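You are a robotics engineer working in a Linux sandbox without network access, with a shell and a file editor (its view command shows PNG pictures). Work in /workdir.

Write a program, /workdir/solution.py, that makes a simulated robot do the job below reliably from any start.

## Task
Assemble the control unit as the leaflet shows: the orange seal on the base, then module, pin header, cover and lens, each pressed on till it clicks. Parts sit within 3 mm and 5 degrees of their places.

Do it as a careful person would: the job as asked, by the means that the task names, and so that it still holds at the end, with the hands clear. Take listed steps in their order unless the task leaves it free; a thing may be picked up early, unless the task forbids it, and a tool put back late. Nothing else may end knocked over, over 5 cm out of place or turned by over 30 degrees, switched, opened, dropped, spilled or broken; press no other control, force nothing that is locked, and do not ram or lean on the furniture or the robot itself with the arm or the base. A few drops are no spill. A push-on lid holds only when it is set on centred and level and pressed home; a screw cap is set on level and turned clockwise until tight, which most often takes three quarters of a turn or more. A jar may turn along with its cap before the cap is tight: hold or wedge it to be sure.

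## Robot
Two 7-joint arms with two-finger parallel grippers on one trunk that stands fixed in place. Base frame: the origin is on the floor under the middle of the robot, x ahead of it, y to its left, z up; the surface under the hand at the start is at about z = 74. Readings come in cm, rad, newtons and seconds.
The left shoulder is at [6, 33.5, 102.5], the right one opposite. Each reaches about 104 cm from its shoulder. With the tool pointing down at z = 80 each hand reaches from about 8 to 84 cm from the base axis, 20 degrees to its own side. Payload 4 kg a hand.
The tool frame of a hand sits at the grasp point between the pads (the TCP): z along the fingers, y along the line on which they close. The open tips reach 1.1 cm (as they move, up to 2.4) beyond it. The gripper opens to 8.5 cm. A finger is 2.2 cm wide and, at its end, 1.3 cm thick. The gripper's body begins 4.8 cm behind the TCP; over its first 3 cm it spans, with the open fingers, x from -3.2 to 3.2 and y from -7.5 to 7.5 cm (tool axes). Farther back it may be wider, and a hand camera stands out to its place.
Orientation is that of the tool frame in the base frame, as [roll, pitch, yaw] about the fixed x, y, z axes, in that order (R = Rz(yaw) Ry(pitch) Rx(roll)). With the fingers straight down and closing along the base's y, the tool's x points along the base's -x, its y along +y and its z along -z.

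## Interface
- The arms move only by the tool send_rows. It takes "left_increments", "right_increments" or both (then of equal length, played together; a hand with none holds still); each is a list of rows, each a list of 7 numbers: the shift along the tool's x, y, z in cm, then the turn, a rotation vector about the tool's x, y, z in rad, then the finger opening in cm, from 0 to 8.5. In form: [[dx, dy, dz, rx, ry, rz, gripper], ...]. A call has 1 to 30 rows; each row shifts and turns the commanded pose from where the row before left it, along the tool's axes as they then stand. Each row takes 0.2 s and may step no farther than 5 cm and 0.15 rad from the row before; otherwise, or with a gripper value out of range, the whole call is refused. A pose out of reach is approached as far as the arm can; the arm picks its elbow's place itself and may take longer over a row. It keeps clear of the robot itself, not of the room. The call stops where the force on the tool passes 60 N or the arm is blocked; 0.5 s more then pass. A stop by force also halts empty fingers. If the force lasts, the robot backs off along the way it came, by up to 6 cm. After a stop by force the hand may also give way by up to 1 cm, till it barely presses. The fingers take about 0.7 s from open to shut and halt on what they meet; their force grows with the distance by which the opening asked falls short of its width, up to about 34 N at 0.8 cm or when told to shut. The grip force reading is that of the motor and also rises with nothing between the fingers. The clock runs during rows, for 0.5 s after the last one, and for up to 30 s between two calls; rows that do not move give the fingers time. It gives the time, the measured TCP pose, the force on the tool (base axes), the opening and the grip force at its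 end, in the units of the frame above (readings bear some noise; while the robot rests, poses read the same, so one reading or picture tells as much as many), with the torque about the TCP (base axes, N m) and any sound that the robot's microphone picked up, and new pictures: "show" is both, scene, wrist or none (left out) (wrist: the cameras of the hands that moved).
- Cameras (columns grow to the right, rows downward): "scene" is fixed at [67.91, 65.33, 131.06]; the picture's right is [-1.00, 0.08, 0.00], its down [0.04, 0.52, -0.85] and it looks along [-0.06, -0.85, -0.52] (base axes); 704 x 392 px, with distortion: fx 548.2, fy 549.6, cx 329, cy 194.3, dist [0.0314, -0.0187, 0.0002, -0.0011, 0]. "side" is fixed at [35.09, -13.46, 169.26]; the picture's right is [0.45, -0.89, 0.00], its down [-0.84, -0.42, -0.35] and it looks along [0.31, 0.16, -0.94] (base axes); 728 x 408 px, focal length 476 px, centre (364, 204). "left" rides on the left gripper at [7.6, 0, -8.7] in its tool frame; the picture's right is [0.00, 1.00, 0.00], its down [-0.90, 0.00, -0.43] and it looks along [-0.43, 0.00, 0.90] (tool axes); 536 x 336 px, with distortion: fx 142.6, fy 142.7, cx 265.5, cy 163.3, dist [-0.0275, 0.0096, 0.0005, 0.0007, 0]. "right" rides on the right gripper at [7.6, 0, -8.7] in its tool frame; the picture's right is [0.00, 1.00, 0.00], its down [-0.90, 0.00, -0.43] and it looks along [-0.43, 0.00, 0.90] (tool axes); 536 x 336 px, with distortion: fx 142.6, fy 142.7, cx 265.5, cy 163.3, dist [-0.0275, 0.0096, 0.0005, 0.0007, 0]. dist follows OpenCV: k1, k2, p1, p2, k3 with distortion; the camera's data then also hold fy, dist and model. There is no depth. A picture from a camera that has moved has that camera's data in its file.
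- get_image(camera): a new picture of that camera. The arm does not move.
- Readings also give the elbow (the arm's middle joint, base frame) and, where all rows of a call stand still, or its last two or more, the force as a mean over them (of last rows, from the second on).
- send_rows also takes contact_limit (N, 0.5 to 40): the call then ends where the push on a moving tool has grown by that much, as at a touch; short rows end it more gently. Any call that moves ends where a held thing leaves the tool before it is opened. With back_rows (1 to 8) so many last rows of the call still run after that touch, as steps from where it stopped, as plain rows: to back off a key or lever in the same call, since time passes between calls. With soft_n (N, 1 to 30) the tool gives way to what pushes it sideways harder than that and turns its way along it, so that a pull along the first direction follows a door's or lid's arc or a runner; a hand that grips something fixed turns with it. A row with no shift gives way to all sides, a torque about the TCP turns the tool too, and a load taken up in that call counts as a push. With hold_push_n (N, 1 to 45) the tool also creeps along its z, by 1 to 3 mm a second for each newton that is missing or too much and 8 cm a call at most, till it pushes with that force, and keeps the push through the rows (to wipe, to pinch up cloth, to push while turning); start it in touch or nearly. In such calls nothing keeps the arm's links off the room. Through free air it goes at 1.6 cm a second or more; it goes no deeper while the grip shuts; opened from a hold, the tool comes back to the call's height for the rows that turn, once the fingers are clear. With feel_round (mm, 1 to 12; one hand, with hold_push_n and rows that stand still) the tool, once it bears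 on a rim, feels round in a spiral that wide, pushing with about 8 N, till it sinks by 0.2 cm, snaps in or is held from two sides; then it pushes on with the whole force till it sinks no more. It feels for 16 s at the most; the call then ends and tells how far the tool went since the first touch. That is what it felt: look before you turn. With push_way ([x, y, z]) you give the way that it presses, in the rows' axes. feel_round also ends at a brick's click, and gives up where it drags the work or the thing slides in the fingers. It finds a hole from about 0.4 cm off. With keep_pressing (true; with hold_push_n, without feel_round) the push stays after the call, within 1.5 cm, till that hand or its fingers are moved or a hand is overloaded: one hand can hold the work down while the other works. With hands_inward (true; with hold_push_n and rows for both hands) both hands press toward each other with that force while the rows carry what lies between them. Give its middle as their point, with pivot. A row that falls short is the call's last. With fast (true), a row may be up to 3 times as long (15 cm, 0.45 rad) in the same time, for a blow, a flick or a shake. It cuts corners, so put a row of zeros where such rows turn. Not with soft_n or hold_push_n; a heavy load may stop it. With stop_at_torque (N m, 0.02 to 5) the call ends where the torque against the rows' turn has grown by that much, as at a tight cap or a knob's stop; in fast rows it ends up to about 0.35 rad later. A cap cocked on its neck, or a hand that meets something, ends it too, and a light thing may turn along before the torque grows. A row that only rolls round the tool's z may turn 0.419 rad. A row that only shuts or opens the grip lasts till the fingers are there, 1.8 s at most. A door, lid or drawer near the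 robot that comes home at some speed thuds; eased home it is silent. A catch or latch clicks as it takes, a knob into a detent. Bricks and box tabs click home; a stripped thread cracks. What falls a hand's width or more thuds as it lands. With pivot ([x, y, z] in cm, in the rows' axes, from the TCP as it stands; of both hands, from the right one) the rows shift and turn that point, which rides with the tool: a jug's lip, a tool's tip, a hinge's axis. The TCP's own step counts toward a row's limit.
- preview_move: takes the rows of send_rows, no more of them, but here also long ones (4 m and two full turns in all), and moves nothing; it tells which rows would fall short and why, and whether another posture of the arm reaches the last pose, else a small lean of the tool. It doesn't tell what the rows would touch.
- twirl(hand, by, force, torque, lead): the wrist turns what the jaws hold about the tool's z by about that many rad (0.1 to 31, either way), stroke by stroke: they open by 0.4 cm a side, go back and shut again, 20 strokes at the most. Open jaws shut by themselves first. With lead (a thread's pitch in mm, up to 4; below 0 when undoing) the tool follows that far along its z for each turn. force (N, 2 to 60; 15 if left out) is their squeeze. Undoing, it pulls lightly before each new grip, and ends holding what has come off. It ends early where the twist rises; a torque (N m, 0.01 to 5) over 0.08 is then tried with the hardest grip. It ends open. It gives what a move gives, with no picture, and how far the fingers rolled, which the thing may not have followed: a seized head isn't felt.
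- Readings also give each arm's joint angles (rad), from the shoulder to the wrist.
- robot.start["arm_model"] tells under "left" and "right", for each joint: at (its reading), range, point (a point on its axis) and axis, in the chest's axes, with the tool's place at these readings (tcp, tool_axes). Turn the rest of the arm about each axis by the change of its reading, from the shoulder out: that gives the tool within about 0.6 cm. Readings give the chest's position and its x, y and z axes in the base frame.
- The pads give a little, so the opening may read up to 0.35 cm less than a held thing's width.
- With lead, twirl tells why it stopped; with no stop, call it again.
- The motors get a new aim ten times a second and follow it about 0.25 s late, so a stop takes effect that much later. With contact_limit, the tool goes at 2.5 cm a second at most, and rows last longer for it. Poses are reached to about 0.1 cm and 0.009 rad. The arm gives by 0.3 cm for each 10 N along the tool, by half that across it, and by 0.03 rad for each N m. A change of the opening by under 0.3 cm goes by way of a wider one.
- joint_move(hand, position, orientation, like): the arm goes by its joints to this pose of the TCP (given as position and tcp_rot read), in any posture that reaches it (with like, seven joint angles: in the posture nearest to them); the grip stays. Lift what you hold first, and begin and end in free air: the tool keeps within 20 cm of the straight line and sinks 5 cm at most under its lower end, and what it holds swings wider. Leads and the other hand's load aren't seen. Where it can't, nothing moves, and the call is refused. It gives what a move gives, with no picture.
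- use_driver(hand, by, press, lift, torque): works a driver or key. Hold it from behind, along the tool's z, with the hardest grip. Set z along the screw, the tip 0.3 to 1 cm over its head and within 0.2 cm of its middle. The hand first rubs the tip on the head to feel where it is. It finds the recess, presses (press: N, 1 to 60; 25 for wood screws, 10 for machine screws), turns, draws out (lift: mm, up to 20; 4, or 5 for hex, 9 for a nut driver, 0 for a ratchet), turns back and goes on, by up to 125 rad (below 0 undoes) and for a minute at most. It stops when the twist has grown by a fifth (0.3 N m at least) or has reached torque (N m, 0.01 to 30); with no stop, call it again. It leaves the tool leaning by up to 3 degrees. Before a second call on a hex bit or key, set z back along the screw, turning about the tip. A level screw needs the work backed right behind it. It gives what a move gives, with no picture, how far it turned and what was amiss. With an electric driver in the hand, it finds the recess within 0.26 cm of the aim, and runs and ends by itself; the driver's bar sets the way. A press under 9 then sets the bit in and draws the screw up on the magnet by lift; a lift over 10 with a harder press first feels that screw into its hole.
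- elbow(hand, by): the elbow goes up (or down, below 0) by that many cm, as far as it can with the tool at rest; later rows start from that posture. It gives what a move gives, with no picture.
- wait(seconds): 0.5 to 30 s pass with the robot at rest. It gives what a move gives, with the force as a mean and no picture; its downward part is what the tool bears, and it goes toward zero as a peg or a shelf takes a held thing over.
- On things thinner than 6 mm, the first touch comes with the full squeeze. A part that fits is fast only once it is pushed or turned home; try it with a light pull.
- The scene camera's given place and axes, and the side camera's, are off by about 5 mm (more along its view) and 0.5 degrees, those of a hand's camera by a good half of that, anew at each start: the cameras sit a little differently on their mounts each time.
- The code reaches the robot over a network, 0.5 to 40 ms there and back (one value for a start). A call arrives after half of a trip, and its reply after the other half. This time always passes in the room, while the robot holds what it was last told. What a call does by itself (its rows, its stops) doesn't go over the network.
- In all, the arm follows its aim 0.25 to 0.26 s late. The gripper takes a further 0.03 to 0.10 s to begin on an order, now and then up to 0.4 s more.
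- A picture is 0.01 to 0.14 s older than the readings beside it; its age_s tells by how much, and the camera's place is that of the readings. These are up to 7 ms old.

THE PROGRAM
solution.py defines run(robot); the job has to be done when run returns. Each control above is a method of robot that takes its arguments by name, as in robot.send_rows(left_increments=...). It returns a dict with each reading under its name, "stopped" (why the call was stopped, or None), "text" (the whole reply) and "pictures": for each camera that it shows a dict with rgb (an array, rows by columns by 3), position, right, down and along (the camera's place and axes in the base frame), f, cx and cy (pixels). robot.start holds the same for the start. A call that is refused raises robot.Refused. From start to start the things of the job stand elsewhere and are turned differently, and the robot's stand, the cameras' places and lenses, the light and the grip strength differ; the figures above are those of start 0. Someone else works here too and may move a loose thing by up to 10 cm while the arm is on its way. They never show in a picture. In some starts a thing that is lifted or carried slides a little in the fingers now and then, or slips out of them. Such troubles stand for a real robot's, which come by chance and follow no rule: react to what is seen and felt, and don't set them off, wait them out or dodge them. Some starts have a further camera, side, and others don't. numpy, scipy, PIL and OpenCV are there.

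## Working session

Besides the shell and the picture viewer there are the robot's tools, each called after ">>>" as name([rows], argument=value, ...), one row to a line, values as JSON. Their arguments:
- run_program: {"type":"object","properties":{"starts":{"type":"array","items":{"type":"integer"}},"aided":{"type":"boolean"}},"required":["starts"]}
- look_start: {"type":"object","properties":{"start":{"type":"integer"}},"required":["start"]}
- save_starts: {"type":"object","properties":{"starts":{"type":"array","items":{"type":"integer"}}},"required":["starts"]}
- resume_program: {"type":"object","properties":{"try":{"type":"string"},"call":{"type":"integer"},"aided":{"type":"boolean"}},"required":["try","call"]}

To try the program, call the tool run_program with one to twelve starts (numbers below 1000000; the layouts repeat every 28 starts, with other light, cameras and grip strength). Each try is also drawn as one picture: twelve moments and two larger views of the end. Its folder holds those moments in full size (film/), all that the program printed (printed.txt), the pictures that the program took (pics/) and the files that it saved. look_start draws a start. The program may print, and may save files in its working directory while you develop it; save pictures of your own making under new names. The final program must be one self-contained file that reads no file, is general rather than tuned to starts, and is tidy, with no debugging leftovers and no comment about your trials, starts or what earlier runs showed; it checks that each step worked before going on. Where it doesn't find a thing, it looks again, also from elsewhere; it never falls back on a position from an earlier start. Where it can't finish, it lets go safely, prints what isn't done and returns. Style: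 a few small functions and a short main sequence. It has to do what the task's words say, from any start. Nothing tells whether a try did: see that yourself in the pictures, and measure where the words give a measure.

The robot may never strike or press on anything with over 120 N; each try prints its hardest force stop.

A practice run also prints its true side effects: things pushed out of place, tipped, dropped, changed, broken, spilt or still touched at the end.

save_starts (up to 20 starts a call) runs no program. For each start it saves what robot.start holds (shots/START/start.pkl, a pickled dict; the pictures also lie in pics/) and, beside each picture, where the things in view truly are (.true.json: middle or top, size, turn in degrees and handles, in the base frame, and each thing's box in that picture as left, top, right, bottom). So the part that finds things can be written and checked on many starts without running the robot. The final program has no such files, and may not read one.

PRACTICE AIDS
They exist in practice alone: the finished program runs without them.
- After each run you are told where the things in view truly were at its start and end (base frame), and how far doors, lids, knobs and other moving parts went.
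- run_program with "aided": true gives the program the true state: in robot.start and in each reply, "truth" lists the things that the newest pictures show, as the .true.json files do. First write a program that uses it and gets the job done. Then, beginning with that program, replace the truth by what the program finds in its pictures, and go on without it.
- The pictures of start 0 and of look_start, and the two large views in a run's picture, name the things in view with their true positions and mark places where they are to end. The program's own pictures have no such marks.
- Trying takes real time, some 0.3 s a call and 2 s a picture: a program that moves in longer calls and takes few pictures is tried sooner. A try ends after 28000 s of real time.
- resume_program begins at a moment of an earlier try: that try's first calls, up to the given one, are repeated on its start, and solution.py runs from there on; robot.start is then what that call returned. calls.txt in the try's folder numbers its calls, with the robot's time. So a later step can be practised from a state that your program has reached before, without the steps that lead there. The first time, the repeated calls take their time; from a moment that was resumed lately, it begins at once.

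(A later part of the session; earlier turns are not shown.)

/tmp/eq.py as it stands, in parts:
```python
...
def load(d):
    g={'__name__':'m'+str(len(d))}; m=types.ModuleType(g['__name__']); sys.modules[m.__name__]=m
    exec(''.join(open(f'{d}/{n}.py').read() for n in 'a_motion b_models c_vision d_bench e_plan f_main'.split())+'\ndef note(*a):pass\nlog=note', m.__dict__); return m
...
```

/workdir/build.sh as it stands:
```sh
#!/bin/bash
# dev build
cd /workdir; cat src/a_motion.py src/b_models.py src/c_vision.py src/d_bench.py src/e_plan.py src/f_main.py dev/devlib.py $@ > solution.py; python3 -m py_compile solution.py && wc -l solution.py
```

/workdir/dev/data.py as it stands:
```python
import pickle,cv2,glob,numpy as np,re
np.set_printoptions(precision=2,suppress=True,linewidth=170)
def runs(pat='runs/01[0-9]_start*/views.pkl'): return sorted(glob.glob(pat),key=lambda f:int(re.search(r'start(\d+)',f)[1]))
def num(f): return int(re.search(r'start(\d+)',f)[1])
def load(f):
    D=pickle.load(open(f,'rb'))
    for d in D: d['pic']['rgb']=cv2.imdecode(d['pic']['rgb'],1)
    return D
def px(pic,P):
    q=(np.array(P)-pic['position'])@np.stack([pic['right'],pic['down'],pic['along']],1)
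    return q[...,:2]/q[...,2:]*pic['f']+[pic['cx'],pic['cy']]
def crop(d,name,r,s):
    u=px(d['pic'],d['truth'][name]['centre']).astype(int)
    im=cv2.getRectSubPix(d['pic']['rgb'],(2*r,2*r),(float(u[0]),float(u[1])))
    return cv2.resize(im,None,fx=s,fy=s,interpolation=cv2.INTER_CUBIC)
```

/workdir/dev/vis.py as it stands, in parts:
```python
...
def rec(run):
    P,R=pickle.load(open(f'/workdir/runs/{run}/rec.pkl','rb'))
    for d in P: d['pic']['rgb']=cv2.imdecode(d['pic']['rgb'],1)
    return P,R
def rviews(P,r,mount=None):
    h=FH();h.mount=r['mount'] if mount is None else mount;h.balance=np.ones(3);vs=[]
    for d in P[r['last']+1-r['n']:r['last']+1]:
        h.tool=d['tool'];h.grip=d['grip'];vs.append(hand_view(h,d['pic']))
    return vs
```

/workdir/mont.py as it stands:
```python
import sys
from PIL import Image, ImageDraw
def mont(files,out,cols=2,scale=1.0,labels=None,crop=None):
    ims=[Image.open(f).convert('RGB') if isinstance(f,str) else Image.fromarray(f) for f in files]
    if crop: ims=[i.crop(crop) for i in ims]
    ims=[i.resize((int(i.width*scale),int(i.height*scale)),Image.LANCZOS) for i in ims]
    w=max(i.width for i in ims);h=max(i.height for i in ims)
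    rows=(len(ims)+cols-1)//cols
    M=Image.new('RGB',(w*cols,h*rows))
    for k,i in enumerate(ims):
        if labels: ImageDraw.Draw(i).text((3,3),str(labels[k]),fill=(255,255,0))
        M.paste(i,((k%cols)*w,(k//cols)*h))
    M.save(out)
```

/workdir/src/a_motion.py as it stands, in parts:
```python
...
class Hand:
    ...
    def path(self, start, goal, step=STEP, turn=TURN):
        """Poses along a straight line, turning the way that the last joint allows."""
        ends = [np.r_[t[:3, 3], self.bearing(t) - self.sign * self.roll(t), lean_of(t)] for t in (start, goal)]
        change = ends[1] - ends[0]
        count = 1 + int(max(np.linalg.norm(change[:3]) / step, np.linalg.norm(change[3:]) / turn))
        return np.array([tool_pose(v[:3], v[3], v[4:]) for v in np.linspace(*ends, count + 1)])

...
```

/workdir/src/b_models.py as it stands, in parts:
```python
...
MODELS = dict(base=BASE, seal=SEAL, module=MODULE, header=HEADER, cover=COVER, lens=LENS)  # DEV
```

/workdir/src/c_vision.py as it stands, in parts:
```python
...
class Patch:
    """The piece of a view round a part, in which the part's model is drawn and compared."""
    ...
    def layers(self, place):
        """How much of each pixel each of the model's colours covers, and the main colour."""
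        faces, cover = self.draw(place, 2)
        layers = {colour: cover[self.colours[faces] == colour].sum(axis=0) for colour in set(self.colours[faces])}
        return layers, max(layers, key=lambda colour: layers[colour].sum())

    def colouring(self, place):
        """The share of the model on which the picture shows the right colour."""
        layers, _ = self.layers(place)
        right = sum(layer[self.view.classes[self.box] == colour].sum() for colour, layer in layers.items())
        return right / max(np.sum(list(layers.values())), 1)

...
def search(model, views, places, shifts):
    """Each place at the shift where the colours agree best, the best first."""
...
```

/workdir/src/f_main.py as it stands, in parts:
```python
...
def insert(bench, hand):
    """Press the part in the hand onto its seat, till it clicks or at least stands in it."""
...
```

```bash
cd /workdir; ./build.sh; grep -n "DEV" src/*.py | cut -c1-200; cat dev/remeasure.py | head -60; cat dev/lib0.py | head -60
```

```text
1357 solution.py
src/a_motion.py:166:            note(self)  # DEV
src/a_motion.py:206:                log('  unwound', self.tool[:3, 3], self.reply[self.side + '_joint angles'])  # DEV
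src/a_motion.py:214:        if "short" in reply["text"]: log('   preview', self.side, reply["text"][:300])  # DEV
src/b_models.py:129:MODELS = dict(base=BASE, seal=SEAL, module=MODULE, header=HEADER, cover=COVER, lens=LENS)  # DEV
src/c_vision.py:61:def hand_view(hand, picture=None):  # DEV signature
src/c_vision.py:63:    if picture is None:  # DEV
src/d_bench.py:119:    log('felt', hand.side, point, '%.3f' % height, hand.force, np.degrees(lean_of(hand.tool)))  # DEV
src/d_bench.py:214:        report(bench, 'locate', part, place, shares, views)  # DEV
src/e_plan.py:144:            report_plan(cost, plan, place)  # DEV
src/f_main.py:30:    report(bench, 'hover', part, place, shares, views)  # DEV
src/f_main.py:38:    log('  took %.2f' % hand.opening, between(grasp, hand.tool)[0], hand.force, hand.reply[hand.side + '_gripper_force'])  # DEV
src/f_main.py:57:    log('  pushed', between(goal, hand.tool)[0], '%.1f' % (hand.force[2] - idle), hand.clicks, hand.reply['stopped'])  # DEV
src/f_main.py:80:        peek(bench, hand)  # DEV
src/f_main.py:130:    log('SHOVE', part.name, '%.1f' % cost, tool[:3, 3], way)  # DEV
src/f_main.py:150:    report(bench, 'sits', part, place, shares, bench.base_views, seat)  # DEV
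src/f_main.py:209:            log('SETBACK', setback)  # DEV
src/f_main.py:223:    start(bench, robot)  # DEV
import sys;sys.path.insert(0,'/workdir/dev')
from vis import *
exec(open('/workdir/src/d_bench.py').read())
np.set_printoptions(precision=2,suppress=True,linewidth=170);cv2.setNumThreads(1)
ims=[]
for a in sys.argv[1:]:
    run,k=a.split(':');P,R=rec(run);r=[r for r in R if r['last']==int(k) and r['tag']=='locate'][0]
    part=[p for p in PARTS if p.name==r['part']][0];vs=rviews(P,r);t=P[r['last']]['truth'][NAMES[part.name]]
    b=type('B',(),{})();b.height=r['height'];t0=time.time()
    place,sh=measure(b,part,[part.model],vs,np.array(t['centre'])+(.8,-.5,0),False)
    print(a,part.name,'old',r['shares'],'new',sh,'err',apply(place,HALF[part.name]*UP[None])[0]-t['centre'],'tilt %.1f'%np.degrees(np.arccos(place[2,2])),t['tilt'],'%.0fs'%(time.time()-t0))
    ims+=[show(Patch(v,part.model,place,10),place,3) for v in vs]
mont(ims,'pics/m.png',6)
import numpy as np, pickle, cv2, time, os
from scipy.spatial.transform import Rotation as Rot
np.set_printoptions(precision=3, suppress=True, linewidth=160)
LOG=open('log.txt','w')
def log(*a): print(*a,file=LOG,flush=True)
def Rz(a): return Rot.from_euler('z',a).as_matrix()
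def Ry(a): return Rot.from_euler('y',a).as_matrix()
def Rx(a): return Rot.from_euler('x',a).as_matrix()
DOWN=np.diag([-1.,1.,-1.])
def down(yaw): return Rz(yaw)@DOWN
def tip(w): return np.interp(w,[0,1,2,3,4,5.5,6.5,7.5,8.5],[2.39,2.44,2.41,2.36,2.25,2.0,1.77,1.46,1.1])
class Arm:
    def __init__(s,robot,side):
        s.robot=robot;s.side=side;s.take(robot.start);s.grip=8.5 if s.opening>8.3 else s.opening
        s.cp,s.cR=s.p.copy(),s.R.copy()
    def take(s,r):
        s.r=r
        s.p=np.array(r[s.side+'_position'],float);s.R=Rot.from_euler('xyz',r[s.side+'_tcp_rot']).as_matrix()
        s.f=np.array(r[s.side+'_ft_force']);s.opening=r[s.side+'_opening'];s.q=np.array(r[s.side+'_joint angles'])
        s.extra=[l for l in r['text'].split('\n') if not l.startswith(('left_','right_','chest','time_s')) and 'joints allow' not in l]
        return r
    def send(s,rows,**k):
        k.setdefault('show','none')
        r=s.take(s.robot.send_rows(**{s.side+'_increments':[[float(x) for x in r] for r in rows]},**k))
        for row in rows:
            s.cp=s.cp+s.cR@np.array(row[:3]);s.cR=s.cR@Rot.from_rotvec(row[3:6]).as_matrix()
        if r['stopped'] or 'out of reach' in r['text'] or 'hold_push_n' in k or 'soft_n' in k: s.cp,s.cR=s.p.copy(),s.R.copy()
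        if s.extra: log('   >',s.extra)
        return r
    def rows(s,p,R,step=4.,turn=.14,grip=None):
        if grip is not None: s.grip=grip
        rv=Rot.from_matrix(s.cR.T@R).as_rotvec();d=np.array(p)-s.cp
        n=int(max(1,np.ceil(np.linalg.norm(d)/step),np.ceil(np.linalg.norm(rv)/turn)))
        out=[];Rc=s.cR
        for i in range(n):
            out.append([*(Rc.T@d/n),*(rv/n),s.grip]);Rc=Rc@Rot.from_rotvec(rv/n).as_matrix()
        return out
    def move(s,p,R=None,step=4.,turn=.14,grip=None,**k):
        R=s.cR if R is None else R
        rows=s.rows(p,R,step,turn,grip)
        while len(rows)>30:
            r=s.send(rows[:30],**{**k,'show':'none'});rows=rows[30:]
            if r['stopped']: return r
        r=s.send(rows,**k)
        return r
    def settle(s,p,R,tol=0.05,n=5):
        for i in range(n):
            e=np.array(p)-s.p;rv=Rot.from_matrix(R@s.R.T).as_rotvec()
            if np.abs(e).max()<tol and np.abs(rv).max()<0.005: break
            s.move(s.cp+0.8*e,Rot.from_rotvec(0.8*rv).as_matrix()@s.cR)
    def jmove(s,p,R,**k):
        r=s.take(s.robot.joint_move(hand=s.side,position=[float(x) for x in p],orientation=[float(x) for x in Rot.from_matrix(R).as_euler('xyz')],**k))
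        s.cp,s.cR=np.array(p,float),R.copy()
        if s.extra: log('   >',s.extra)
        return r
    def setgrip(s,w,n=2):
        s.grip=w;return s.send([[0,0,0,0,0,0,w]]*n)
    def err(s,p,R): return s.p-p,np.degrees(Rot.from_matrix(s.R@R.T).as_rotvec())
def things(r):
    t=r.get('truth')
```

>>> run_program(starts=[3003], aided=true)

```text
start 3003: the program ran to its end; ended at 349 s after 184 calls; force stops 0; side effects: none; picture: runs/036_start3003/film.png
truly, at the start (base frame, cm): housing base middle [54.6, 8.3, 74.7], turned -11.0 degrees; frame seal middle [69.1, 2.8, 74.2], turned -127.0 degrees; driver module middle [49.3, 18.9, 74.8], turned -135.0 degrees; pin header middle [61.4, -6.9, 75.8], turned 123.0 degrees; housing cover middle [51.4, -18.8, 75.5], turned 37.0 degrees; signal lens middle [59.6, -1.1, 74.8], turned 87.0 degrees; seal rest middle [56.5, 18.0, 74.5], turned -90.0 degrees; header stand middle [68.5, 19.0, 74.6], turned -90.0 degrees; lens stand middle [69.5, -19.0, 74.6], turned -90.0 degrees
truly, at the end (base frame, cm): housing base middle [54.6, 8.3, 74.7], turned -11.0 degrees; frame seal middle [69.1, 2.8, 74.2], turned -127.0 degrees; driver module middle [49.3, 18.9, 74.8], turned -135.0 degrees; pin header middle [61.4, -6.9, 75.8], turned 123.0 degrees; housing cover middle [51.4, -18.8, 75.5], turned 37.0 degrees; signal lens middle [59.6, -1.1, 74.8], turned 87.0 degrees; seal rest middle [56.5, 18.0, 74.5], turned -90.0 degrees
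Stopping: the base is not to be seen.
Not fitted: seal, module, header, cover, lens.
```

```bash
cd /workdir; cat runs/036_start3003/log.txt | cut -c1-200; cat dev/vis.py
```

```text
    > right 59s [52.5  -0.25 76.39] stopped in row 15 (right hand): touch
felt right [52.5  -0.25 74.  ] 73.997 [ 0.  -0.5  0.2] [ 0.08  0.09 -0.  ]
locate  base   l #9 at [54.64  8.22 74.75] yaw -11 tilt 0.0 share [0.74 0.75 0.86] | err [ 0.04 -0.08  0.04] yaw -0 true tilt 0
locate  base   r #12 at [54.54  8.21 74.75] yaw -11 tilt 0.0 share [0. 0. 0.] | err [-0.06 -0.09  0.04] yaw 0 true tilt 0
locate  base   r #15 at [ 33.15 -17.98  74.75] yaw 48 tilt 0.0 share [-0. -0.  0.] | err [-21.45 -26.28   0.04] yaw 59 true tilt 0
locate  base   r #24 at [ 30.38 -31.88  74.75] yaw -92 tilt 0.0 share [-0.  0.  0.] | err [-24.22 -40.18   0.04] yaw -81 true tilt 0
locate  base   r #27 at [ 27.58 -34.13  74.75] yaw -179 tilt 0.0 share [-0.  0.  0.] | err [-27.02 -42.43   0.04] yaw -168 true tilt 0
locate  base   r #30 at [ 30.28 -29.06  74.75] yaw 87 tilt 0.0 share [-0. -0.  0.] | err [-24.32 -37.36   0.04] yaw 98 true tilt 0
locate  base   r #39 at [54.55  8.22 74.75] yaw -11 tilt 0.0 share [0. 0. 0.] | err [-0.05 -0.08  0.04] yaw 0 true tilt 0
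locate  base   r #42 at [ 27.4  -25.93  74.75] yaw 104 tilt 0.0 share [-0.  0. -0.] | err [-27.2  -34.23   0.04] yaw 115 true tilt 0
locate  base   r #45 at [ 31.68 -20.53  74.75] yaw -134 tilt 0.0 share [-0. -0.  0.] | err [-22.92 -28.83   0.04] yaw -123 true tilt 0
locate  base   r #54 at [ 34.51 -12.19  74.75] yaw -161 tilt 0.0 share [-0.  0.  0.] | err [-20.09 -20.49   0.04] yaw -150 true tilt 0
END real 304s cpu 30s sim 349s pictures 55
import sys;sys.path.insert(0,'/workdir/dev');sys.path.insert(0,'/workdir')
from data import *
from mont import mont
import time
for _f in ('a_motion','b_models','c_vision'): exec(compile(open(f'/workdir/src/{_f}.py').read(),_f,'exec'))
NAMES={'base':'housing base','seal':'frame seal','module':'driver module','header':'pin header','cover':'housing cover','lens':'signal lens'}
HALF={'base':.74,'seal':.2,'module':.9,'header':1.77,'cover':1.48,'lens':.85}
class FH:
    def __init__(s): s.mount=np.eye(4);s.grip=WIDE
def views(f):
    D=load(f);H={'left':FH(),'right':FH()}
    for d in D:
        h=H[d['side']];h.tool=d['tool'];d['view']=hand_view(h,d['pic'])
    return D,H
def true_pose(n,t):
    T=pose(t['centre'],np.radians(t['yaw'])*UP)
    if n=='module' and t['tilt']==8: T=T@pose(turn=(0,-np.radians(8),0))
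    T=T@pose((0,0,-HALF[n]))
    if t['tilt']==0: T[2,3]=t['foot_top_z'][0]
    return T
def show(patch,place,s=4):
    im=cv2.resize(patch.view.rgb[patch.box].clip(0,255).astype(np.uint8),None,fx=s,fy=s,interpolation=cv2.INTER_CUBIC);o=im.copy()
    faces,_=patch.draw(place,2)
    for i in faces:
        for c in patch.model[i][3]:
            if np.ptp(c[:,2])==0: cv2.polylines(o,[np.int32(((patch.view.project(apply(place,c))-patch.low+.5)*s-.5)*16)],True,(255,255,0),1,cv2.LINE_AA,4)
    return np.vstack([im,o])

FLAT=[2,2,.005,.001,.001,.3]
def calib(D,H):
    out={}
    for side in H:
        ds=[d for d in D if d['tag']=='housing base' and d['side']==side]
        t=ds[-1]['truth']['housing base'];ds=[d for d in ds if d['truth']['housing base']['centre']==t['centre']]
        T=true_pose('base',t)
        if len(ds)<3 or max(np.linalg.norm(d['tool'][:2,3]-T[:2,3]) for d in ds)>12 or np.ptp([np.degrees(d['q'][6]) for d in ds])<100: H[side].ok=False;continue
        H[side].ok=True
        P,c=refine(MODELS['base'],[d['view'] for d in ds],T,FLAT,True,(3,2,1.3,1,1,1,1))
        out[side]=(P,T,c,ds)
    return out

TURNS=dict(base=[(0,0,0)],seal=[(0,0,0)],module=[(0,-.14,0)],header=[(0,0,0),(0,np.pi/2,0),(np.pi/2,0,0)],cover=[(0,0,0)],lens=[(0,0,0),(0,np.pi/2,0)])

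def rec(run):
    P,R=pickle.load(open(f'/workdir/runs/{run}/rec.pkl','rb'))
    for d in P: d['pic']['rgb']=cv2.imdecode(d['pic']['rgb'],1)
    return P,R
def rviews(P,r,mount=None):
    h=FH();h.mount=r['mount'] if mount is None else mount;h.balance=np.ones(3);vs=[]
    for d in P[r['last']+1-r['n']:r['last']+1]:
        h.tool=d['tool'];h.grip=d['grip'];vs.append(hand_view(h,d['pic']))
    return vs
```

```bash
cd /workdir; cat > dev/cls.py <<'E'
import sys;sys.path.insert(0,'/workdir/dev')
from vis import *
np.set_printoptions(precision=2,suppress=True,linewidth=170)
P,R=rec(sys.argv[1]);ims=[]
PAL=np.array([[120,170,220],[255,255,255],[0,0,0],[255,140,0],[0,200,0],[0,0,255],[255,0,0]],np.uint8)
for k in sys.argv[2:]:
    r=[r for r in R if r['last']==int(k)][0];vs=rviews(P,r)
    for v in vs:
        p=Patch(v,MODELS[r['part']],r['place'],10)
        L,_=p.layers(r['place']);rgb=v.rgb[p.box]
        print(k,'colouring %.2f'%p.colouring(r['place']),'bal',v.hand.balance,{int(c):(np.median(rgb[l>.99],axis=0),np.bincount(v.classes[p.box][l>.99],minlength=7)) for c,l in L.items() if (l>.99).any()})
        ims.append(cv2.resize(np.vstack([rgb.clip(0,255).astype(np.uint8),PAL[v.classes[p.box]]]),None,fx=3,fy=3,interpolation=0))
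mont(ims,'pics/m.png',3)
E
python3 dev/cls.py 036_start3003 9 12
```

```text
9 colouring 0.92 bal [0.81 0.91 1.  ] {1: (array([126.1, 138. , 148.5], dtype=float32), array([   0, 2123,   30,    0,    0,    0,    0])), 2: (array([46.21, 49.78, 58.44], dtype=float32), array([   0,  131, 1552,    0,    0,    0,    0]))}
9 colouring 0.88 bal [0.81 0.91 1.  ] {1: (array([135.76, 147.45, 156.9 ], dtype=float32), array([   0, 2163,   16,    0,    0,    0,    0])), 2: (array([57.7 , 62.38, 70.19], dtype=float32), array([   0,  283, 1401,    0,    0,    0,    0]))}
9 colouring 0.91 bal [0.81 0.91 1.  ] {1: (array([125.8 , 137.09, 144.  ], dtype=float32), array([  10, 2193,   11,    0,    0,    0,    0])), 2: (array([55.19, 59.4 , 67.  ], dtype=float32), array([   0,  165, 1525,    0,    0,    0,    0]))}
12 colouring 0.33 bal [0.44 0.54 0.63] {1: (array([113.34, 138.  , 160.  ], dtype=float32), array([2269,  178,    1,    0,    0,    0,    0])), 2: (array([49.08, 57.59, 69.29], dtype=float32), array([ 461,   24, 1365,    0,    0,    0,    0]))}
12 colouring 0.08 bal [0.44 0.54 0.63] {1: (array([112.44, 138.54, 160.  ], dtype=float32), array([2428,    1,    0,    0,    0,    0,    0])), 2: (array([63.06, 74.43, 85.67], dtype=float32), array([1440,   25,  377,    0,    0,    0,    0]))}
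12 colouring 0.11 bal [0.44 0.54 0.63] {1: (array([112.44, 138.54, 160.  ], dtype=float32), array([2270,   72,    0,    0,    0,    0,    0])), 2: (array([62.17, 73.89, 85.67], dtype=float32), array([1312,    7,  411,    0,    0,    0,    0]))}
```

View /workdir/pics/m.png

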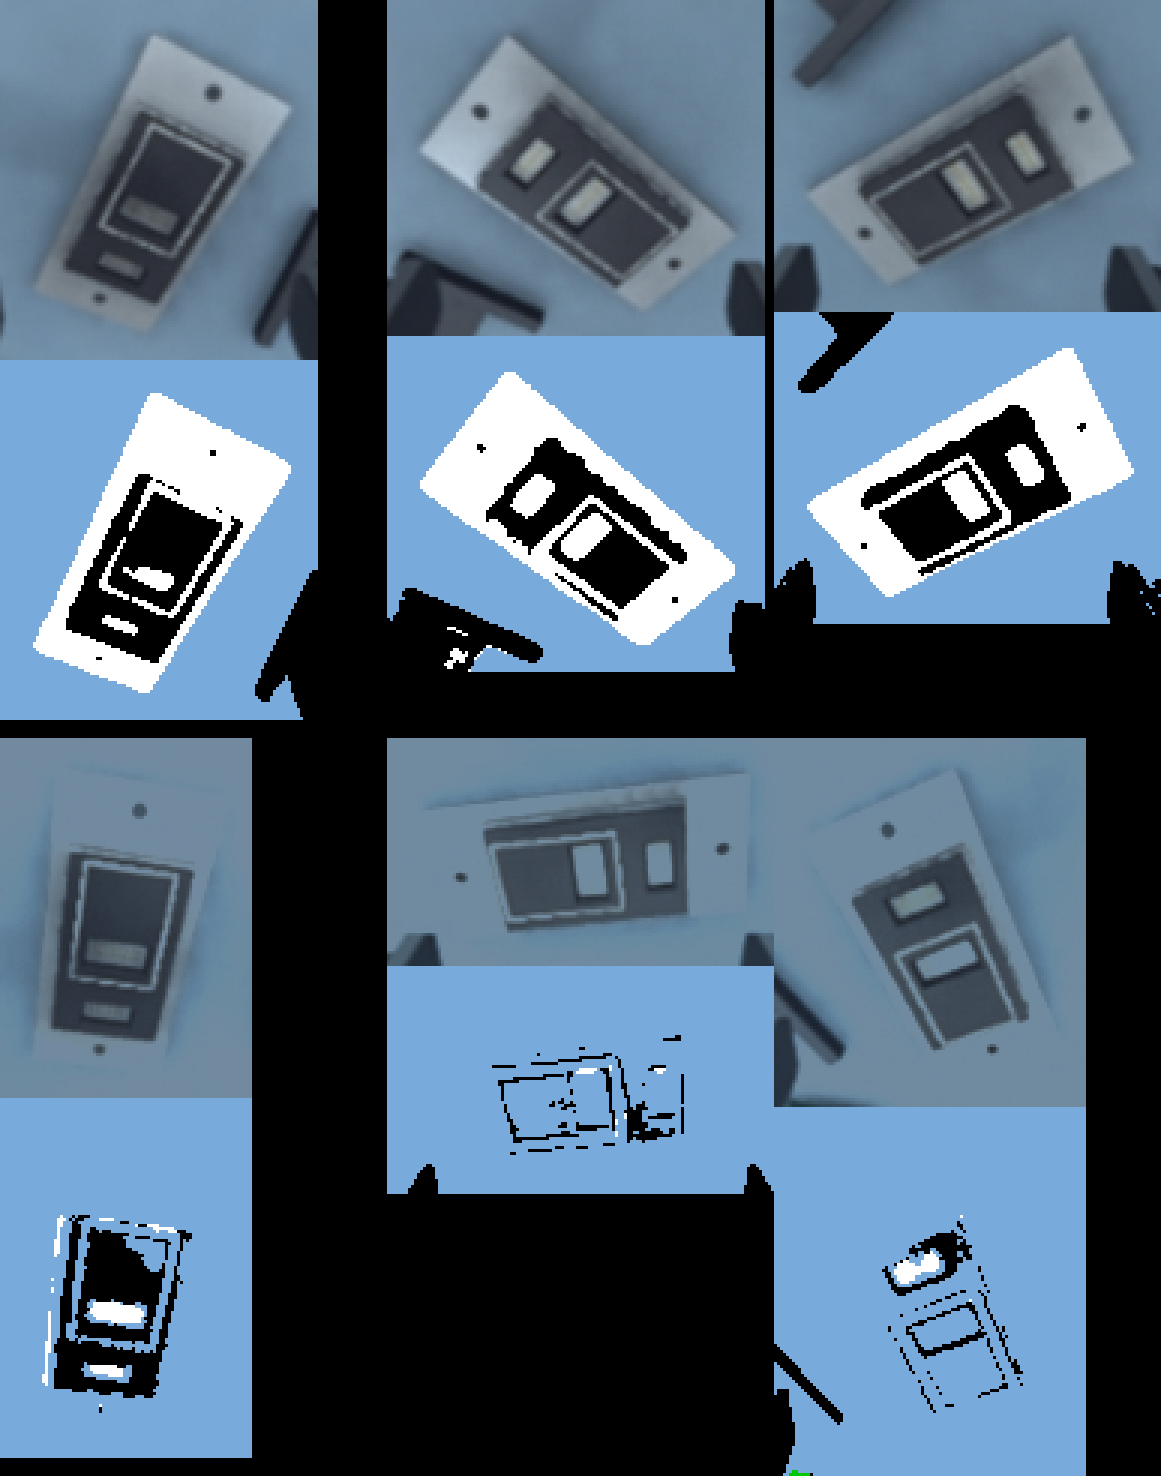

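```bash
cd /workdir; python3 - <<'E'
import sys;sys.path.insert(0,'.')
from mont import mont
import cv2,glob,numpy as np
d='runs/035_start3003/pics/'
fs=['000_right','000_left','000_scene','018_right','022_right','025_right','054_right','058_right','062_right']
mont([cv2.resize(cv2.imread(d+f+'.png')[...,::-1],(536,336)) for f in fs],'pics/m.png',3)
E
ls shots | wc -l; ls runs | wc -l; cat runs/035_start3003/pics/054_right.json
```

```text
52
194
{"position": [47.33, 8.51, 89.96], "right": [0.0372, 0.9993, 0.0033], "down": [0.9037, -0.0349, 0.4269], "along": [0.4266, -0.013, -0.9043], "f": 142.6, "cx": 265.5, "cy": 163.3, "fy": 142.7, "dist": [-0.0275, 0.0096, 0.0005, 0.0007, 0], "model": "radial", "age_s": 0.032}
```

View /workdir/pics/m.png

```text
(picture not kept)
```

```bash
cd /workdir; cat > dev/expo.py <<'E'
import cv2,glob,json,numpy as np,re,os,sys
np.set_printoptions(precision=0,suppress=True,linewidth=170)
mid=np.mgrid[52:78:1.,-40:40:1.,74:75].reshape(3,-1).T
def bench(f):
    j=json.load(open(f[:-4]+'.json'));im=cv2.imread(f)[...,::-1]
    L=(mid-j['position'])@np.c_[j['right'],j['down'],j['along']];L=L[L[:,2]>1]
    u=np.rint(L[:,:2]/L[:,2:]*j['f']+(j['cx'],j['cy'])).astype(int)
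    ok=(u[:,0]>=0)&(u[:,0]<im.shape[1])&(u[:,1]>=0)&(u[:,1]<(185 if im.shape[1]==536 else im.shape[0]))
    if ok.sum()<200: return None
    return np.median(im[u[ok,1],u[ok,0]],axis=0)
out={}
for d in sorted(glob.glob('runs/*_start*'))+sorted(glob.glob('shots/*')):
    s=int(re.search(r'(\d+)$',d).group(1))
    for side in('left','right'):
        if (s,side) in out and len(out[s,side][1])>3: continue
        fs=sorted(glob.glob(d+f'/pics/*_{side}.png'))[:12]
        v=[b for b in map(bench,fs) if b is not None]
        if v: out[s,side]=(d,np.array(v))
rows=sorted(out.items(),key=lambda kv:-np.median(kv[1][1].sum(1)))
print(len(rows))
for k,(d,v) in rows[:22]+rows[-6:]: print(k,d,len(v),'first',v[0],'med',np.median(v,0),'max',v.max(0))
print(np.percentile([np.median(v[:,2]) for k,(d,v) in rows],[0,5,25,50,75,90,95,99]))
E
python3 dev/expo.py
```

```text
224
(3003, 'right') runs/035_start3003 9 first [249. 255. 255.] med [254. 255. 255.] max [255. 255. 255.]
(1011, 'right') runs/025_start1011 10 first [176. 212. 240.] med [180. 215. 244.] max [187. 225. 253.]
(26, 'left') shots/26 1 first [184. 204. 215.] med [184. 204. 215.] max [184. 204. 215.]
(9, 'right') shots/9 1 first [171. 186. 198.] med [171. 186. 198.] max [171. 186. 198.]
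(21, 'left') shots/21 1 first [170. 184. 194.] med [170. 184. 194.] max [170. 184. 194.]
(29, 'left') runs/022_start29 12 first [162. 179. 193.] med [166. 184. 197.] max [181. 200. 215.]
(31, 'left') runs/022_start31 11 first [177. 195. 204.] med [167. 184. 192.] max [184. 202. 211.]
(3, 'left') shots/3 1 first [159. 182. 201.] med [159. 182. 201.] max [159. 182. 201.]
(3005, 'right') runs/035_start3005 12 first [174. 193. 206.] med [162. 180. 192.] max [183. 203. 215.]
(26, 'right') shots/26 1 first [161. 182. 191.] med [161. 182. 191.] max [161. 182. 191.]
(3008, 'left') runs/035_start3008 12 first [156. 183. 208.] med [152. 178. 203.] max [163. 192. 221.]
(542012, 'left') shots/542012 1 first [159. 181. 192.] med [159. 181. 192.] max [159. 181. 192.]
(7017, 'right') shots/7017 1 first [168. 176. 184.] med [168. 176. 184.] max [168. 176. 184.]
(9, 'left') shots/9 1 first [158. 177. 187.] med [158. 177. 187.] max [158. 177. 187.]
(2010, 'right') runs/029_start2010 12 first [167. 177. 191.] med [163. 172. 184.] max [176. 185. 199.]
(7017, 'left') shots/7017 1 first [152. 172. 195.] med [152. 172. 195.] max [152. 172. 195.]
(2007, 'left') runs/029_start2007 12 first [164. 181. 192.] med [158. 173. 184.] max [173. 190. 204.]
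(1012, 'right') runs/026_start1012 12 first [150. 173. 191.] med [150. 173. 192.] max [173. 201. 225.]
(1027, 'right') runs/027_start1027 7 first [152. 171. 189.] med [152. 171. 189.] max [176. 199. 218.]
(1025, 'left') runs/027_start1025 12 first [158. 177. 193.] med [152. 172. 187.] max [163. 184. 200.]
(7, 'right') shots/7 1 first [152. 170. 187.] med [152. 170. 187.] max [152. 170. 187.]
(21, 'right') shots/21 1 first [158. 170. 179.] med [158. 170. 179.] max [158. 170. 179.]
(27, 'right') runs/022_start27 12 first [102. 123. 142.] med [100. 120. 138.] max [105. 127. 147.]
(3006, 'right') runs/035_start3006 12 first [118. 127. 132.] med [111. 120. 124.] max [128. 136. 142.]
(8, 'right') runs/022_start8 12 first [105. 120. 128.] med [106. 120. 128.] max [113. 128. 137.]
(764014, 'left') shots/764014 1 first [111. 119. 122.] med [111. 119. 122.] max [111. 119. 122.]
(1028, 'right') runs/027_start1028 11 first [ 94. 108. 117.] med [ 97. 111. 119.] max [106. 121. 131.]
(1026, 'right') runs/027_start1026 12 first [100. 112. 117.] med [ 98. 110. 114.] max [106. 118. 124.]
[114. 129. 144. 155. 167. 183. 192. 212.]
```

>>> save_starts(starts=[4000,4001,4002,4003,4004,4005,4006,4007,4008,4009,4010,4011,4012,4013,4014,4015,4016,4017,4018,4019])

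```text
shots/4000: start.pkl, pics/000_scene.true.json, pics/000_right.true.json, pics/000_left.true.json, pics/000_side.true.json
shots/4001: start.pkl, pics/000_scene.true.json, pics/000_right.true.json, pics/000_left.true.json, pics/000_side.true.json
shots/4002: start.pkl, pics/000_scene.true.json, pics/000_right.true.json, pics/000_left.true.json, pics/000_side.true.json
shots/4003: start.pkl, pics/000_scene.true.json, pics/000_right.true.json, pics/000_left.true.json, pics/000_side.true.json
shots/4004: start.pkl, pics/000_scene.true.json, pics/000_right.true.json, pics/000_left.true.json, pics/000_side.true.json
shots/4005: start.pkl, pics/000_scene.true.json, pics/000_right.true.json, pics/000_left.true.json, pics/000_side.true.json
shots/4006: start.pkl, pics/000_scene.true.json, pics/000_right.true.json, pics/000_left.true.json, pics/000_side.true.json
shots/4007: start.pkl, pics/000_scene.true.json, pics/000_right.true.json, pics/000_left.true.json, pics/000_side.true.json
shots/4008: start.pkl, pics/000_scene.true.json, pics/000_right.true.json, pics/000_left.true.json, pics/000_side.true.json
shots/4009: start.pkl, pics/000_scene.true.json, pics/000_right.true.json, pics/000_left.true.json, pics/000_side.true.json
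shots/4010: start.pkl, pics/000_scene.true.json, pics/000_right.true.json, pics/000_left.true.json, pics/000_side.true.json
shots/4011: start.pkl, pics/000_scene.true.json, pics/000_right.true.json, pics/000_left.true.json, pics/000_side.true.json
shots/4012: start.pkl, pics/000_scene.true.json, pics/000_right.true.json, pics/000_left.true.json, pics/000_side.true.json
shots/4013: start.pkl, pics/000_scene.true.json, pics/000_right.true.json, pics/000_left.true.json, pics/000_side.true.json
shots/4014: start.pkl, pics/000_scene.true.json, pics/000_right.true.json, pics/000_left.true.json, pics/000_side.true.json
shots/4015: start.pkl, pics/000_scene.true.json, pics/000_right.true.json, pics/000_left.true.json, pics/000_side.true.json
shots/4016: start.pkl, pics/000_scene.true.json, pics/000_right.true.json, pics/000_left.true.json, pics/000_side.true.json
shots/4017: start.pkl, pics/000_scene.true.json, pics/000_right.true.json, pics/000_left.true.json, pics/000_side.true.json
shots/4018: start.pkl, pics/000_scene.true.json, pics/000_right.true.json, pics/000_left.true.json, pics/000_side.true.json
shots/4019: start.pkl, pics/000_scene.true.json, pics/000_right.true.json, pics/000_left.true.json, pics/000_side.true.json
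```

```bash
cd /workdir; df -h . | tail -1; du -sh shots runs
```

```text
/dev/vda        252G  7.0G   75G   9% /
275M	shots
5.3G	runs
```

>>> save_starts(starts=[5019,5047,5075,5103,5131,5159,5187,5215,5243,5271,5299,5327,5355,5383,5411,5439,5467,5495,5523,5551])

```text
shots/5019: start.pkl, pics/000_scene.true.json, pics/000_right.true.json, pics/000_left.true.json, pics/000_side.true.json
shots/5047: start.pkl, pics/000_scene.true.json, pics/000_right.true.json, pics/000_left.true.json, pics/000_side.true.json
shots/5075: start.pkl, pics/000_scene.true.json, pics/000_right.true.json, pics/000_left.true.json, pics/000_side.true.json
shots/5103: start.pkl, pics/000_scene.true.json, pics/000_right.true.json, pics/000_left.true.json, pics/000_side.true.json
shots/5131: start.pkl, pics/000_scene.true.json, pics/000_right.true.json, pics/000_left.true.json, pics/000_side.true.json
shots/5159: start.pkl, pics/000_scene.true.json, pics/000_right.true.json, pics/000_left.true.json, pics/000_side.true.json
shots/5187: start.pkl, pics/000_scene.true.json, pics/000_right.true.json, pics/000_left.true.json, pics/000_side.true.json
shots/5215: start.pkl, pics/000_scene.true.json, pics/000_right.true.json, pics/000_left.true.json, pics/000_side.true.json
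shots/5243: start.pkl, pics/000_scene.true.json, pics/000_right.true.json, pics/000_left.true.json, pics/000_side.true.json
shots/5271: start.pkl, pics/000_scene.true.json, pics/000_right.true.json, pics/000_left.true.json, pics/000_side.true.json
shots/5299: start.pkl, pics/000_scene.true.json, pics/000_right.true.json, pics/000_left.true.json, pics/000_side.true.json
shots/5327: start.pkl, pics/000_scene.true.json, pics/000_right.true.json, pics/000_left.true.json, pics/000_side.true.json
shots/5355: start.pkl, pics/000_scene.true.json, pics/000_right.true.json, pics/000_left.true.json, pics/000_side.true.json
shots/5383: start.pkl, pics/000_scene.true.json, pics/000_right.true.json, pics/000_left.true.json, pics/000_side.true.json
shots/5411: start.pkl, pics/000_scene.true.json, pics/000_right.true.json, pics/000_left.true.json, pics/000_side.true.json
shots/5439: start.pkl, pics/000_scene.true.json, pics/000_right.true.json, pics/000_left.true.json, pics/000_side.true.json
shots/5467: start.pkl, pics/000_scene.true.json, pics/000_right.true.json, pics/000_left.true.json, pics/000_side.true.json
shots/5495: start.pkl, pics/000_scene.true.json, pics/000_right.true.json, pics/000_left.true.json, pics/000_side.true.json
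shots/5523: start.pkl, pics/000_scene.true.json, pics/000_right.true.json, pics/000_left.true.json, pics/000_side.true.json
shots/5551: start.pkl, pics/000_scene.true.json, pics/000_right.true.json, pics/000_left.true.json, pics/000_side.true.json
```

>>> save_starts(starts=[4020,4021,4022,4023,4024,4025,4026,4027,4028,4029,4030,4031,4032,4033,4034,4035,4036,4037,4038,4039])

```text
shots/4020: start.pkl, pics/000_scene.true.json, pics/000_right.true.json, pics/000_left.true.json, pics/000_side.true.json
shots/4021: start.pkl, pics/000_scene.true.json, pics/000_right.true.json, pics/000_left.true.json, pics/000_side.true.json
shots/4022: start.pkl, pics/000_scene.true.json, pics/000_right.true.json, pics/000_left.true.json, pics/000_side.true.json
shots/4023: start.pkl, pics/000_scene.true.json, pics/000_right.true.json, pics/000_left.true.json, pics/000_side.true.json
shots/4024: start.pkl, pics/000_scene.true.json, pics/000_right.true.json, pics/000_left.true.json, pics/000_side.true.json
shots/4025: start.pkl, pics/000_scene.true.json, pics/000_right.true.json, pics/000_left.true.json, pics/000_side.true.json
shots/4026: start.pkl, pics/000_scene.true.json, pics/000_right.true.json, pics/000_left.true.json, pics/000_side.true.json
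shots/4027: start.pkl, pics/000_scene.true.json, pics/000_right.true.json, pics/000_left.true.json, pics/000_side.true.json
shots/4028: start.pkl, pics/000_scene.true.json, pics/000_right.true.json, pics/000_left.true.json, pics/000_side.true.json
shots/4029: start.pkl, pics/000_scene.true.json, pics/000_right.true.json, pics/000_left.true.json, pics/000_side.true.json
shots/4030: start.pkl, pics/000_scene.true.json, pics/000_right.true.json, pics/000_left.true.json, pics/000_side.true.json
shots/4031: start.pkl, pics/000_scene.true.json, pics/000_right.true.json, pics/000_left.true.json, pics/000_side.true.json
shots/4032: start.pkl, pics/000_scene.true.json, pics/000_right.true.json, pics/000_left.true.json, pics/000_side.true.json
shots/4033: start.pkl, pics/000_scene.true.json, pics/000_right.true.json, pics/000_left.true.json, pics/000_side.true.json
shots/4034: start.pkl, pics/000_scene.true.json, pics/000_right.true.json, pics/000_left.true.json, pics/000_side.true.json
shots/4035: start.pkl, pics/000_scene.true.json, pics/000_right.true.json, pics/000_left.true.json, pics/000_side.true.json
shots/4036: start.pkl, pics/000_scene.true.json, pics/000_right.true.json, pics/000_left.true.json, pics/000_side.true.json
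shots/4037: start.pkl, pics/000_scene.true.json, pics/000_right.true.json, pics/000_left.true.json, pics/000_side.true.json
shots/4038: start.pkl, pics/000_scene.true.json, pics/000_right.true.json, pics/000_left.true.json, pics/000_side.true.json
shots/4039: start.pkl, pics/000_scene.true.json, pics/000_right.true.json, pics/000_left.true.json, pics/000_side.true.json
```

>>> save_starts(starts=[4040,4041,4042,4043,4044,4045,4046,4047,4048,4049,4050,4051,4052,4053,4054,4055,4056,4057,4058,4059])

```text
shots/4040: start.pkl, pics/000_scene.true.json, pics/000_right.true.json, pics/000_left.true.json, pics/000_side.true.json
shots/4041: start.pkl, pics/000_scene.true.json, pics/000_right.true.json, pics/000_left.true.json, pics/000_side.true.json
shots/4042: start.pkl, pics/000_scene.true.json, pics/000_right.true.json, pics/000_left.true.json, pics/000_side.true.json
shots/4043: start.pkl, pics/000_scene.true.json, pics/000_right.true.json, pics/000_left.true.json, pics/000_side.true.json
shots/4044: start.pkl, pics/000_scene.true.json, pics/000_right.true.json, pics/000_left.true.json, pics/000_side.true.json
shots/4045: start.pkl, pics/000_scene.true.json, pics/000_right.true.json, pics/000_left.true.json, pics/000_side.true.json
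shots/4046: start.pkl, pics/000_scene.true.json, pics/000_right.true.json, pics/000_left.true.json, pics/000_side.true.json
shots/4047: start.pkl, pics/000_scene.true.json, pics/000_right.true.json, pics/000_left.true.json, pics/000_side.true.json
shots/4048: start.pkl, pics/000_scene.true.json, pics/000_right.true.json, pics/000_left.true.json, pics/000_side.true.json
shots/4049: start.pkl, pics/000_scene.true.json, pics/000_right.true.json, pics/000_left.true.json, pics/000_side.true.json
shots/4050: start.pkl, pics/000_scene.true.json, pics/000_right.true.json, pics/000_left.true.json, pics/000_side.true.json
shots/4051: start.pkl, pics/000_scene.true.json, pics/000_right.true.json, pics/000_left.true.json, pics/000_side.true.json
shots/4052: start.pkl, pics/000_scene.true.json, pics/000_right.true.json, pics/000_left.true.json, pics/000_side.true.json
shots/4053: start.pkl, pics/000_scene.true.json, pics/000_right.true.json, pics/000_left.true.json, pics/000_side.true.json
shots/4054: start.pkl, pics/000_scene.true.json, pics/000_right.true.json, pics/000_left.true.json, pics/000_side.true.json
shots/4055: start.pkl, pics/000_scene.true.json, pics/000_right.true.json, pics/000_left.true.json, pics/000_side.true.json
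shots/4056: start.pkl, pics/000_scene.true.json, pics/000_right.true.json, pics/000_left.true.json, pics/000_side.true.json
shots/4057: start.pkl, pics/000_scene.true.json, pics/000_right.true.json, pics/000_left.true.json, pics/000_side.true.json
shots/4058: start.pkl, pics/000_scene.true.json, pics/000_right.true.json, pics/000_left.true.json, pics/000_side.true.json
shots/4059: start.pkl, pics/000_scene.true.json, pics/000_right.true.json, pics/000_left.true.json, pics/000_side.true.json
```

>>> save_starts(starts=[4060,4061,4062,4063,4064,4065,4066,4067,4068,4069,4070,4071,4072,4073,4074,4075,4076,4077,4078,4079])

```text
shots/4060: start.pkl, pics/000_scene.true.json, pics/000_right.true.json, pics/000_left.true.json, pics/000_side.true.json
shots/4061: start.pkl, pics/000_scene.true.json, pics/000_right.true.json, pics/000_left.true.json, pics/000_side.true.json
shots/4062: start.pkl, pics/000_scene.true.json, pics/000_right.true.json, pics/000_left.true.json, pics/000_side.true.json
shots/4063: start.pkl, pics/000_scene.true.json, pics/000_right.true.json, pics/000_left.true.json, pics/000_side.true.json
shots/4064: start.pkl, pics/000_scene.true.json, pics/000_right.true.json, pics/000_left.true.json, pics/000_side.true.json
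shots/4065: start.pkl, pics/000_scene.true.json, pics/000_right.true.json, pics/000_left.true.json, pics/000_side.true.json
shots/4066: start.pkl, pics/000_scene.true.json, pics/000_right.true.json, pics/000_left.true.json, pics/000_side.true.json
shots/4067: start.pkl, pics/000_scene.true.json, pics/000_right.true.json, pics/000_left.true.json, pics/000_side.true.json
shots/4068: start.pkl, pics/000_scene.true.json, pics/000_right.true.json, pics/000_left.true.json, pics/000_side.true.json
shots/4069: start.pkl, pics/000_scene.true.json, pics/000_right.true.json, pics/000_left.true.json, pics/000_side.true.json
shots/4070: start.pkl, pics/000_scene.true.json, pics/000_right.true.json, pics/000_left.true.json, pics/000_side.true.json
shots/4071: start.pkl, pics/000_scene.true.json, pics/000_right.true.json, pics/000_left.true.json, pics/000_side.true.json
shots/4072: start.pkl, pics/000_scene.true.json, pics/000_right.true.json, pics/000_left.true.json, pics/000_side.true.json
shots/4073: start.pkl, pics/000_scene.true.json, pics/000_right.true.json, pics/000_left.true.json, pics/000_side.true.json
shots/4074: start.pkl, pics/000_scene.true.json, pics/000_right.true.json, pics/000_left.true.json, pics/000_side.true.json
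shots/4075: start.pkl, pics/000_scene.true.json, pics/000_right.true.json, pics/000_left.true.json, pics/000_side.true.json
shots/4076: start.pkl, pics/000_scene.true.json, pics/000_right.true.json, pics/000_left.true.json, pics/000_side.true.json
shots/4077: start.pkl, pics/000_scene.true.json, pics/000_right.true.json, pics/000_left.true.json, pics/000_side.true.json
shots/4078: start.pkl, pics/000_scene.true.json, pics/000_right.true.json, pics/000_left.true.json, pics/000_side.true.json
shots/4079: start.pkl, pics/000_scene.true.json, pics/000_right.true.json, pics/000_left.true.json, pics/000_side.true.json
```

```bash
cd /workdir; python3 dev/expo.py
```

```text
424
(3003, 'right') runs/035_start3003 9 first [249. 255. 255.] med [254. 255. 255.] max [255. 255. 255.]
(1011, 'right') runs/025_start1011 10 first [176. 212. 240.] med [180. 215. 244.] max [187. 225. 253.]
(4017, 'right') shots/4017 1 first [185. 208. 225.] med [185. 208. 225.] max [185. 208. 225.]
(26, 'left') shots/26 1 first [184. 204. 215.] med [184. 204. 215.] max [184. 204. 215.]
(4076, 'right') shots/4076 1 first [181. 198. 208.] med [181. 198. 208.] max [181. 198. 208.]
(4074, 'left') shots/4074 1 first [169. 199. 216.] med [169. 199. 216.] max [169. 199. 216.]
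(5551, 'right') shots/5551 1 first [175. 192. 208.] med [175. 192. 208.] max [175. 192. 208.]
(4023, 'right') shots/4023 1 first [173. 191. 207.] med [173. 191. 207.] max [173. 191. 207.]
(4037, 'left') shots/4037 1 first [174. 188. 198.] med [174. 188. 198.] max [174. 188. 198.]
(9, 'right') shots/9 1 first [171. 186. 198.] med [171. 186. 198.] max [171. 186. 198.]
(4045, 'right') shots/4045 1 first [170. 185. 196.] med [170. 185. 196.] max [170. 185. 196.]
(21, 'left') shots/21 1 first [170. 184. 194.] med [170. 184. 194.] max [170. 184. 194.]
(29, 'left') runs/022_start29 12 first [162. 179. 193.] med [166. 184. 197.] max [181. 200. 215.]
(4022, 'left') shots/4022 1 first [173. 183. 190.] med [173. 183. 190.] max [173. 183. 190.]
(5355, 'right') shots/5355 1 first [163. 182. 200.] med [163. 182. 200.] max [163. 182. 200.]
(31, 'left') runs/022_start31 11 first [177. 195. 204.] med [167. 184. 192.] max [184. 202. 211.]
(3, 'left') shots/3 1 first [159. 182. 201.] med [159. 182. 201.] max [159. 182. 201.]
(3005, 'right') runs/035_start3005 12 first [174. 193. 206.] med [162. 180. 192.] max [183. 203. 215.]
(26, 'right') shots/26 1 first [161. 182. 191.] med [161. 182. 191.] max [161. 182. 191.]
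(4022, 'right') shots/4022 1 first [169. 178. 187.] med [169. 178. 187.] max [169. 178. 187.]
(4047, 'right') shots/4047 1 first [163. 179. 191.] med [163. 179. 191.] max [163. 179. 191.]
(4065, 'right') shots/4065 1 first [167. 180. 186.] med [167. 180. 186.] max [167. 180. 186.]
(4071, 'left') shots/4071 1 first [114. 118. 118.] med [114. 118. 118.] max [114. 118. 118.]
(4009, 'right') shots/4009 1 first [100. 112. 121.] med [100. 112. 121.] max [100. 112. 121.]
(1028, 'right') runs/027_start1028 11 first [ 94. 108. 117.] med [ 97. 111. 119.] max [106. 121. 131.]
(1026, 'right') runs/027_start1026 12 first [100. 112. 117.] med [ 98. 110. 114.] max [106. 118. 124.]
(4009, 'left') shots/4009 1 first [ 97. 105. 112.] med [ 97. 105. 112.] max [ 97. 105. 112.]
(5243, 'right') shots/5243 1 first [ 92. 102. 111.] med [ 92. 102. 111.] max [ 92. 102. 111.]
[111. 130. 147. 158. 172. 186. 192. 213.]
```

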